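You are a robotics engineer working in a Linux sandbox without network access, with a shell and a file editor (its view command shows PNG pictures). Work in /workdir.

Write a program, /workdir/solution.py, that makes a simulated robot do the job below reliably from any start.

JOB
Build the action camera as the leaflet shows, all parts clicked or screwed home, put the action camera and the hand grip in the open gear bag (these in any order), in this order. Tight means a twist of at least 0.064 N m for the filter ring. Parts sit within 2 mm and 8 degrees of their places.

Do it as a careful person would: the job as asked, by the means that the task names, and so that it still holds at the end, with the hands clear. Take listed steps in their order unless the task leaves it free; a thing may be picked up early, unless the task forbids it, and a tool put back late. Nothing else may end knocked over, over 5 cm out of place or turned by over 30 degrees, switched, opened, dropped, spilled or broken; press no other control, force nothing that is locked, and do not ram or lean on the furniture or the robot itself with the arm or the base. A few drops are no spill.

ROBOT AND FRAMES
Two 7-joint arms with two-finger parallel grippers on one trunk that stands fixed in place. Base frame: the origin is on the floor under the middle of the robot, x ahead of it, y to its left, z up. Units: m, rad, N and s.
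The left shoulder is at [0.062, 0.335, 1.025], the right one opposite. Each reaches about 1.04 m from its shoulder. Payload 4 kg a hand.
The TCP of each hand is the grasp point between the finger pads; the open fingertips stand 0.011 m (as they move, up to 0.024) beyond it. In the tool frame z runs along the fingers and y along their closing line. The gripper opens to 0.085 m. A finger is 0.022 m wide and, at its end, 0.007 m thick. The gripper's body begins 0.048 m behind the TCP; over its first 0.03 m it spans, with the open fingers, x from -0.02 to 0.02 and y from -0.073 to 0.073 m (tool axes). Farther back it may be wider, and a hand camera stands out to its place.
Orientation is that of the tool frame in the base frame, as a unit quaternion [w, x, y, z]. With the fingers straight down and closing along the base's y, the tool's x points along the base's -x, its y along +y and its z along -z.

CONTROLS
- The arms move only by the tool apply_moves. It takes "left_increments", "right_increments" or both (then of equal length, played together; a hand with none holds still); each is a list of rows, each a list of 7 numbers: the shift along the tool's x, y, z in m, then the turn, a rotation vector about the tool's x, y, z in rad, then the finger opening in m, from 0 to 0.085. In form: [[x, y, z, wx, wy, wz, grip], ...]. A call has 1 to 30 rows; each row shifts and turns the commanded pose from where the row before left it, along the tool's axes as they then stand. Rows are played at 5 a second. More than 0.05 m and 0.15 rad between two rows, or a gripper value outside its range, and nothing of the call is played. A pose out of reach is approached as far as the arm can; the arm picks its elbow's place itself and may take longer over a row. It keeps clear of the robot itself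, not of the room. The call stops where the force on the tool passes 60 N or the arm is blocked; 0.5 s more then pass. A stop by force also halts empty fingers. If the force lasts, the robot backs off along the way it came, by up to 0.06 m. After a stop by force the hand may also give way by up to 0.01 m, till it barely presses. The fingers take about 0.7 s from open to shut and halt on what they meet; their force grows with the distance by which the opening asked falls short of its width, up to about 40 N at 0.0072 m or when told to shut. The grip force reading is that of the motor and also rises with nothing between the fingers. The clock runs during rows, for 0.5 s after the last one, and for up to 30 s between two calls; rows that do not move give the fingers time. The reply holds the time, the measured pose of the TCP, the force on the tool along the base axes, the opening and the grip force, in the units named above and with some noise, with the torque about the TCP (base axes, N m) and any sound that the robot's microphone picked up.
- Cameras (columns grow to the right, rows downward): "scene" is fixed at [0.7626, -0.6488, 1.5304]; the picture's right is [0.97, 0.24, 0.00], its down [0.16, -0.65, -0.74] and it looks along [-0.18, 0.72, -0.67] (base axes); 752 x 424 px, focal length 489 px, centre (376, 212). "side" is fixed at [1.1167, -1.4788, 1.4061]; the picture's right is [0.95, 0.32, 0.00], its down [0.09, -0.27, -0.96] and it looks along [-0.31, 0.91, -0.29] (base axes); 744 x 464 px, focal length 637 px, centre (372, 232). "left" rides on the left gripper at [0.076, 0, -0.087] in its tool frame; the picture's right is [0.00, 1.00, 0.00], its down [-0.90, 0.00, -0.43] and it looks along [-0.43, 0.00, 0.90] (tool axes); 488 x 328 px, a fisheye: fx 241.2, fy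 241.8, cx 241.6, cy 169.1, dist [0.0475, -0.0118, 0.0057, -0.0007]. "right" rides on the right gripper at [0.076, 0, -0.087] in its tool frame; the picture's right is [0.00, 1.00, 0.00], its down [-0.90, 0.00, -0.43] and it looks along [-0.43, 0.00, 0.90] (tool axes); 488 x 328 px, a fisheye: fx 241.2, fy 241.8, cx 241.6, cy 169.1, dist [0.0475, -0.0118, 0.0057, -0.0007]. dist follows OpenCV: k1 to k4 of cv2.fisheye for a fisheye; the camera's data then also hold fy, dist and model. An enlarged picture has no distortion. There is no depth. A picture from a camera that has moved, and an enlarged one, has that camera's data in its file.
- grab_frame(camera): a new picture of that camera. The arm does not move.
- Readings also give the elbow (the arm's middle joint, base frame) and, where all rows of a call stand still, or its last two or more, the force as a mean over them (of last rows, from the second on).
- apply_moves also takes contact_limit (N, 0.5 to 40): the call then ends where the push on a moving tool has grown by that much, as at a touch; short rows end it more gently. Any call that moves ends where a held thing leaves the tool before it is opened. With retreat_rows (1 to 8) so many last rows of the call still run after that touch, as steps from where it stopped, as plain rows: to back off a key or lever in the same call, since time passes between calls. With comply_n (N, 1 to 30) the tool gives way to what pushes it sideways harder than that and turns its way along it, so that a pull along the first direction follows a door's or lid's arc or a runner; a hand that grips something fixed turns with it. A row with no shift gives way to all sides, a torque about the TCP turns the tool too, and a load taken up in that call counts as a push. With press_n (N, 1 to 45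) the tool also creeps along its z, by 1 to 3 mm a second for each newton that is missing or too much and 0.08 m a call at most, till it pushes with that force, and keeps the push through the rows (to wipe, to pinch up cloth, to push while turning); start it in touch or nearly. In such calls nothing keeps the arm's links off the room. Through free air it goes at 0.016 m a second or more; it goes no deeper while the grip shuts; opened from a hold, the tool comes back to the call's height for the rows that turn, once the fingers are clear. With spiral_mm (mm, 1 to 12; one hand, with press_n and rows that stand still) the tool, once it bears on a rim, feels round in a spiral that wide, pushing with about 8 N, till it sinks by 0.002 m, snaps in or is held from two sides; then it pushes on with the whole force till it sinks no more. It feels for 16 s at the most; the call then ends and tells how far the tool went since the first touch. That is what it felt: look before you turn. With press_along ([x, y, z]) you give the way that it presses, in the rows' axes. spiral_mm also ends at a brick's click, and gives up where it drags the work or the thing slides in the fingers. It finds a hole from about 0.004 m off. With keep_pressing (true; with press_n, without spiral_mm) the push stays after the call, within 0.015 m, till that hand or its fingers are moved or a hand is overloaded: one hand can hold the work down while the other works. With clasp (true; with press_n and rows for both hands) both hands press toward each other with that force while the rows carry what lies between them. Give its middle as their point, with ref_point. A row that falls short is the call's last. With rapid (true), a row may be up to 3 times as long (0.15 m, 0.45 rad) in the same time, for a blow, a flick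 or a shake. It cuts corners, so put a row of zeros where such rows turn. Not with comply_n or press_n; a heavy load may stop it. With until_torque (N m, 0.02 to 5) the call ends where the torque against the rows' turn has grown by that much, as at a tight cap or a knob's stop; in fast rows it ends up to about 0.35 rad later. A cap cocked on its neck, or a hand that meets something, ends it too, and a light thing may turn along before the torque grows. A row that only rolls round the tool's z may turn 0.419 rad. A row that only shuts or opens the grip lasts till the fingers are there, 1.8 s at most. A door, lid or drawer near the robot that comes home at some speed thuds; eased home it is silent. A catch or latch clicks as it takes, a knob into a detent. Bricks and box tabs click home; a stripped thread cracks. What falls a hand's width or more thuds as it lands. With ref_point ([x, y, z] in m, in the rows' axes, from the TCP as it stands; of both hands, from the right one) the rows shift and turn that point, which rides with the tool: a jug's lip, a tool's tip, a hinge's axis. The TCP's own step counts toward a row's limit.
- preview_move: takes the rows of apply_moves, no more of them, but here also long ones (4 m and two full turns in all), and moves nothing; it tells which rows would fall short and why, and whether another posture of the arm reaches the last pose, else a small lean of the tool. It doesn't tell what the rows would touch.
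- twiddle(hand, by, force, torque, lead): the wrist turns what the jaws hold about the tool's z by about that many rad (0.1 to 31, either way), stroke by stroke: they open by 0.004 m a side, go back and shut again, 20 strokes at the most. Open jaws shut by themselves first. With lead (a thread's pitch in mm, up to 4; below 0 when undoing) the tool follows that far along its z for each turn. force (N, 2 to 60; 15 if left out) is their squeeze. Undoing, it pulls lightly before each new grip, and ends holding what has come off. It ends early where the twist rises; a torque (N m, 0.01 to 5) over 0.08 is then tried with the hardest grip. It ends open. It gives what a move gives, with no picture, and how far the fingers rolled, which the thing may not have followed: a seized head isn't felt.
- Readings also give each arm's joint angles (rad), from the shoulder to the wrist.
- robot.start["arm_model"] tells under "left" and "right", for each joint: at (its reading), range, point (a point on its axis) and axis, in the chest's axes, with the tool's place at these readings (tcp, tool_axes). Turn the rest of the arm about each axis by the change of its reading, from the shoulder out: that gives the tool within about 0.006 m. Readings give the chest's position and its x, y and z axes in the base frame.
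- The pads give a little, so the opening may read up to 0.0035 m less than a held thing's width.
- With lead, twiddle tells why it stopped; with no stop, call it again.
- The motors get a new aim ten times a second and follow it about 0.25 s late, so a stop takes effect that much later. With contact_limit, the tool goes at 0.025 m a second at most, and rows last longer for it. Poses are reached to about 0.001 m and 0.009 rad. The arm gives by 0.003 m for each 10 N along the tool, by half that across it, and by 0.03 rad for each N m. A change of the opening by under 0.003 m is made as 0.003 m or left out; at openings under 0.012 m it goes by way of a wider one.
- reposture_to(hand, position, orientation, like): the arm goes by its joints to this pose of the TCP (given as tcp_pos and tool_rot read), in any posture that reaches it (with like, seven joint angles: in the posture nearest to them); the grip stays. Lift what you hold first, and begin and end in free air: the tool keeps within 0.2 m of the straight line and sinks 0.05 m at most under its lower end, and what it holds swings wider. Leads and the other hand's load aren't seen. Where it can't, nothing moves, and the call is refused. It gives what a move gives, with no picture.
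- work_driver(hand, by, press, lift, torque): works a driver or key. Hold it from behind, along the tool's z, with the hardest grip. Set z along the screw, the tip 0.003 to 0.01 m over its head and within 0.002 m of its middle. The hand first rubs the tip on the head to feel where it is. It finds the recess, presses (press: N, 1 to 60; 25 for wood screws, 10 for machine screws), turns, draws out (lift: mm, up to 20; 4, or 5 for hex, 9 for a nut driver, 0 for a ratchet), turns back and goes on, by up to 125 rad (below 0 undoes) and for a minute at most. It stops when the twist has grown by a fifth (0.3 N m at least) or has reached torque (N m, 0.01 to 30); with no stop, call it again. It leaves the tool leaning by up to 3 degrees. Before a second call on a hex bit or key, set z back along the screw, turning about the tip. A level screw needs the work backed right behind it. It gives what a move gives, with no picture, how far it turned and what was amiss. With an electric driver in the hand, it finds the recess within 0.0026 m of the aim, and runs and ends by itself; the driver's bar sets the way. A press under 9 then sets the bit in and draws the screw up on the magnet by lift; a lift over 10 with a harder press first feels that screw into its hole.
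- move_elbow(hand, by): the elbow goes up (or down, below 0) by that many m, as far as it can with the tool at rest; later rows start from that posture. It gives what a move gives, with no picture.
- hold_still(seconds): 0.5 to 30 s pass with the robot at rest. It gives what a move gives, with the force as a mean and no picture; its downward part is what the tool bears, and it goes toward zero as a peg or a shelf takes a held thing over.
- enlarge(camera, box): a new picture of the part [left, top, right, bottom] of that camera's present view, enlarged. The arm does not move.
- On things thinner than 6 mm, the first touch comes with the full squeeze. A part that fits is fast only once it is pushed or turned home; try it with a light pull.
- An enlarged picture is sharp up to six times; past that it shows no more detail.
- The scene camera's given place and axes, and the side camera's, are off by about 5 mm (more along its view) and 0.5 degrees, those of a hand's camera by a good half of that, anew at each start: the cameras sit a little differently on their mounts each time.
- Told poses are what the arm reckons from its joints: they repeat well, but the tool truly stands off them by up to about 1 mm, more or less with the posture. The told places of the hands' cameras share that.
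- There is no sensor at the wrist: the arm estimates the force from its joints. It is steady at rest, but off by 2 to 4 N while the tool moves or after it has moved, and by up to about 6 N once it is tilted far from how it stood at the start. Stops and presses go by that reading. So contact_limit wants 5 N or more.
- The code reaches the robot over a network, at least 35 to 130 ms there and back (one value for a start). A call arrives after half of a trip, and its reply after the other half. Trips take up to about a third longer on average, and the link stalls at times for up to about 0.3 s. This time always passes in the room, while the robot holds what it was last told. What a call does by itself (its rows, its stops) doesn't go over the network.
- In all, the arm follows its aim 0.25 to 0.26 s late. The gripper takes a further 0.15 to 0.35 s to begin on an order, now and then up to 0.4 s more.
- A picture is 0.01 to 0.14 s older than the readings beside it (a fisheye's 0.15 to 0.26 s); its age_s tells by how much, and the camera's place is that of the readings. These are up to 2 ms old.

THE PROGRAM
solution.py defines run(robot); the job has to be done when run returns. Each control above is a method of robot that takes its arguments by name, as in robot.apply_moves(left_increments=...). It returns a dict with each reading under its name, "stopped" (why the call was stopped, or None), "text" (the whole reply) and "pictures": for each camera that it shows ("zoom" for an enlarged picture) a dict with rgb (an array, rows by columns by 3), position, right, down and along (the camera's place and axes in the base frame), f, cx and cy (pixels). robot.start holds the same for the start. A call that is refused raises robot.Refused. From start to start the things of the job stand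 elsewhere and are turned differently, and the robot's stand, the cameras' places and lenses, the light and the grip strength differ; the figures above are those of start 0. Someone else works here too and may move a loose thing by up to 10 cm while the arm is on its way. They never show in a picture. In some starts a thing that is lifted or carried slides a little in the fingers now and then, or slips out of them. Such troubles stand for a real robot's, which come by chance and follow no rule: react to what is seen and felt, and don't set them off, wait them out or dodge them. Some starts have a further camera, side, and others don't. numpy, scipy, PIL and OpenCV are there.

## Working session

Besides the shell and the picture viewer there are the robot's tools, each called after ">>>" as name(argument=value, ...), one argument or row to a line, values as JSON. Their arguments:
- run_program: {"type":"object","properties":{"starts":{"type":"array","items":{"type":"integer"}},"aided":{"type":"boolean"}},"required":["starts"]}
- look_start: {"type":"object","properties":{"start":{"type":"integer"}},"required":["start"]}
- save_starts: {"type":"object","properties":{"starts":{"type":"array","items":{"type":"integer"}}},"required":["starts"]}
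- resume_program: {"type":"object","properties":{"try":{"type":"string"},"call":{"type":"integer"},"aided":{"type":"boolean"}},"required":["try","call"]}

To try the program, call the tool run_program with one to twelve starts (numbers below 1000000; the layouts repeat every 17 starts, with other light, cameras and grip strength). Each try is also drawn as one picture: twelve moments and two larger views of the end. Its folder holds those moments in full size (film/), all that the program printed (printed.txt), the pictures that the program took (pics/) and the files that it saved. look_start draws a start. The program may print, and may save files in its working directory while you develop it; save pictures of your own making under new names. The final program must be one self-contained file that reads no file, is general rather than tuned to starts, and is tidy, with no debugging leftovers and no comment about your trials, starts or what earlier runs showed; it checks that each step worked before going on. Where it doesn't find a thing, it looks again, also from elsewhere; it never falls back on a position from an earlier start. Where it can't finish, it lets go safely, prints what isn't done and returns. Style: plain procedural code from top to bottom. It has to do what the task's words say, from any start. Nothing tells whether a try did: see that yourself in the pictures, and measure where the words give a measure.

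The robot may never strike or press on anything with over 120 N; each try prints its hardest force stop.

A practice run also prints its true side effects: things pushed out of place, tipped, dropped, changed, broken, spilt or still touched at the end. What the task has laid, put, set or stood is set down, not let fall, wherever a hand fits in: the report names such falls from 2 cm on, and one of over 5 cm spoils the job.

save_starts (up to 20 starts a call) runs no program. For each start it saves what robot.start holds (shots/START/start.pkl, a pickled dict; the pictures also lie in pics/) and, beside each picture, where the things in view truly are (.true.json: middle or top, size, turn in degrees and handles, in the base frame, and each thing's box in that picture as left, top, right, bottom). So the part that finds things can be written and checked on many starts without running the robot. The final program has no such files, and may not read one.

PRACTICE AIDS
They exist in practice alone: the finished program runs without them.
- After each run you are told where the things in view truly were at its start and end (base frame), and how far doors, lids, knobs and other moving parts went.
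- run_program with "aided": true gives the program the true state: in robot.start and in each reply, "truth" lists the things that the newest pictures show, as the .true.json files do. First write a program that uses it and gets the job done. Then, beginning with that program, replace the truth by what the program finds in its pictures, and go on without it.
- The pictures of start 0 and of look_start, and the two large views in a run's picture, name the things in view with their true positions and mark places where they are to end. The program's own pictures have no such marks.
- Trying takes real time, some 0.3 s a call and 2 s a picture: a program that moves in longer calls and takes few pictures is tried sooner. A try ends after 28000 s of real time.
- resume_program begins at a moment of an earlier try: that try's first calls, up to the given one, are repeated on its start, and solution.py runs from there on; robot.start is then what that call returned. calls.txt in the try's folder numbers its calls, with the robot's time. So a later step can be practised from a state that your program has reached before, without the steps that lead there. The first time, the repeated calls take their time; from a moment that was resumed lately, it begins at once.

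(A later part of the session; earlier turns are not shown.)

View /workdir/runs/036_start162/film.png

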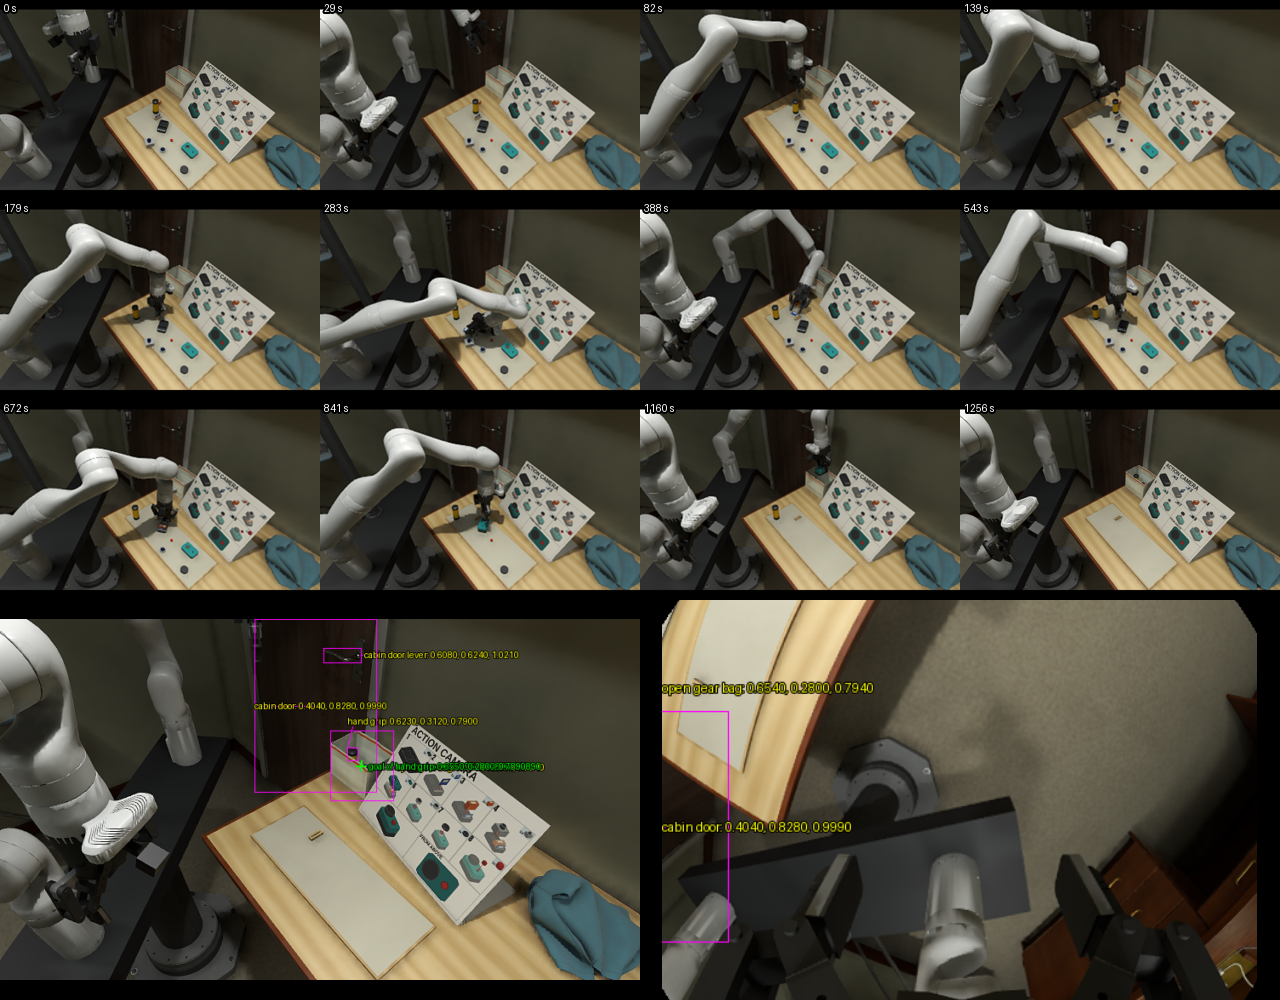

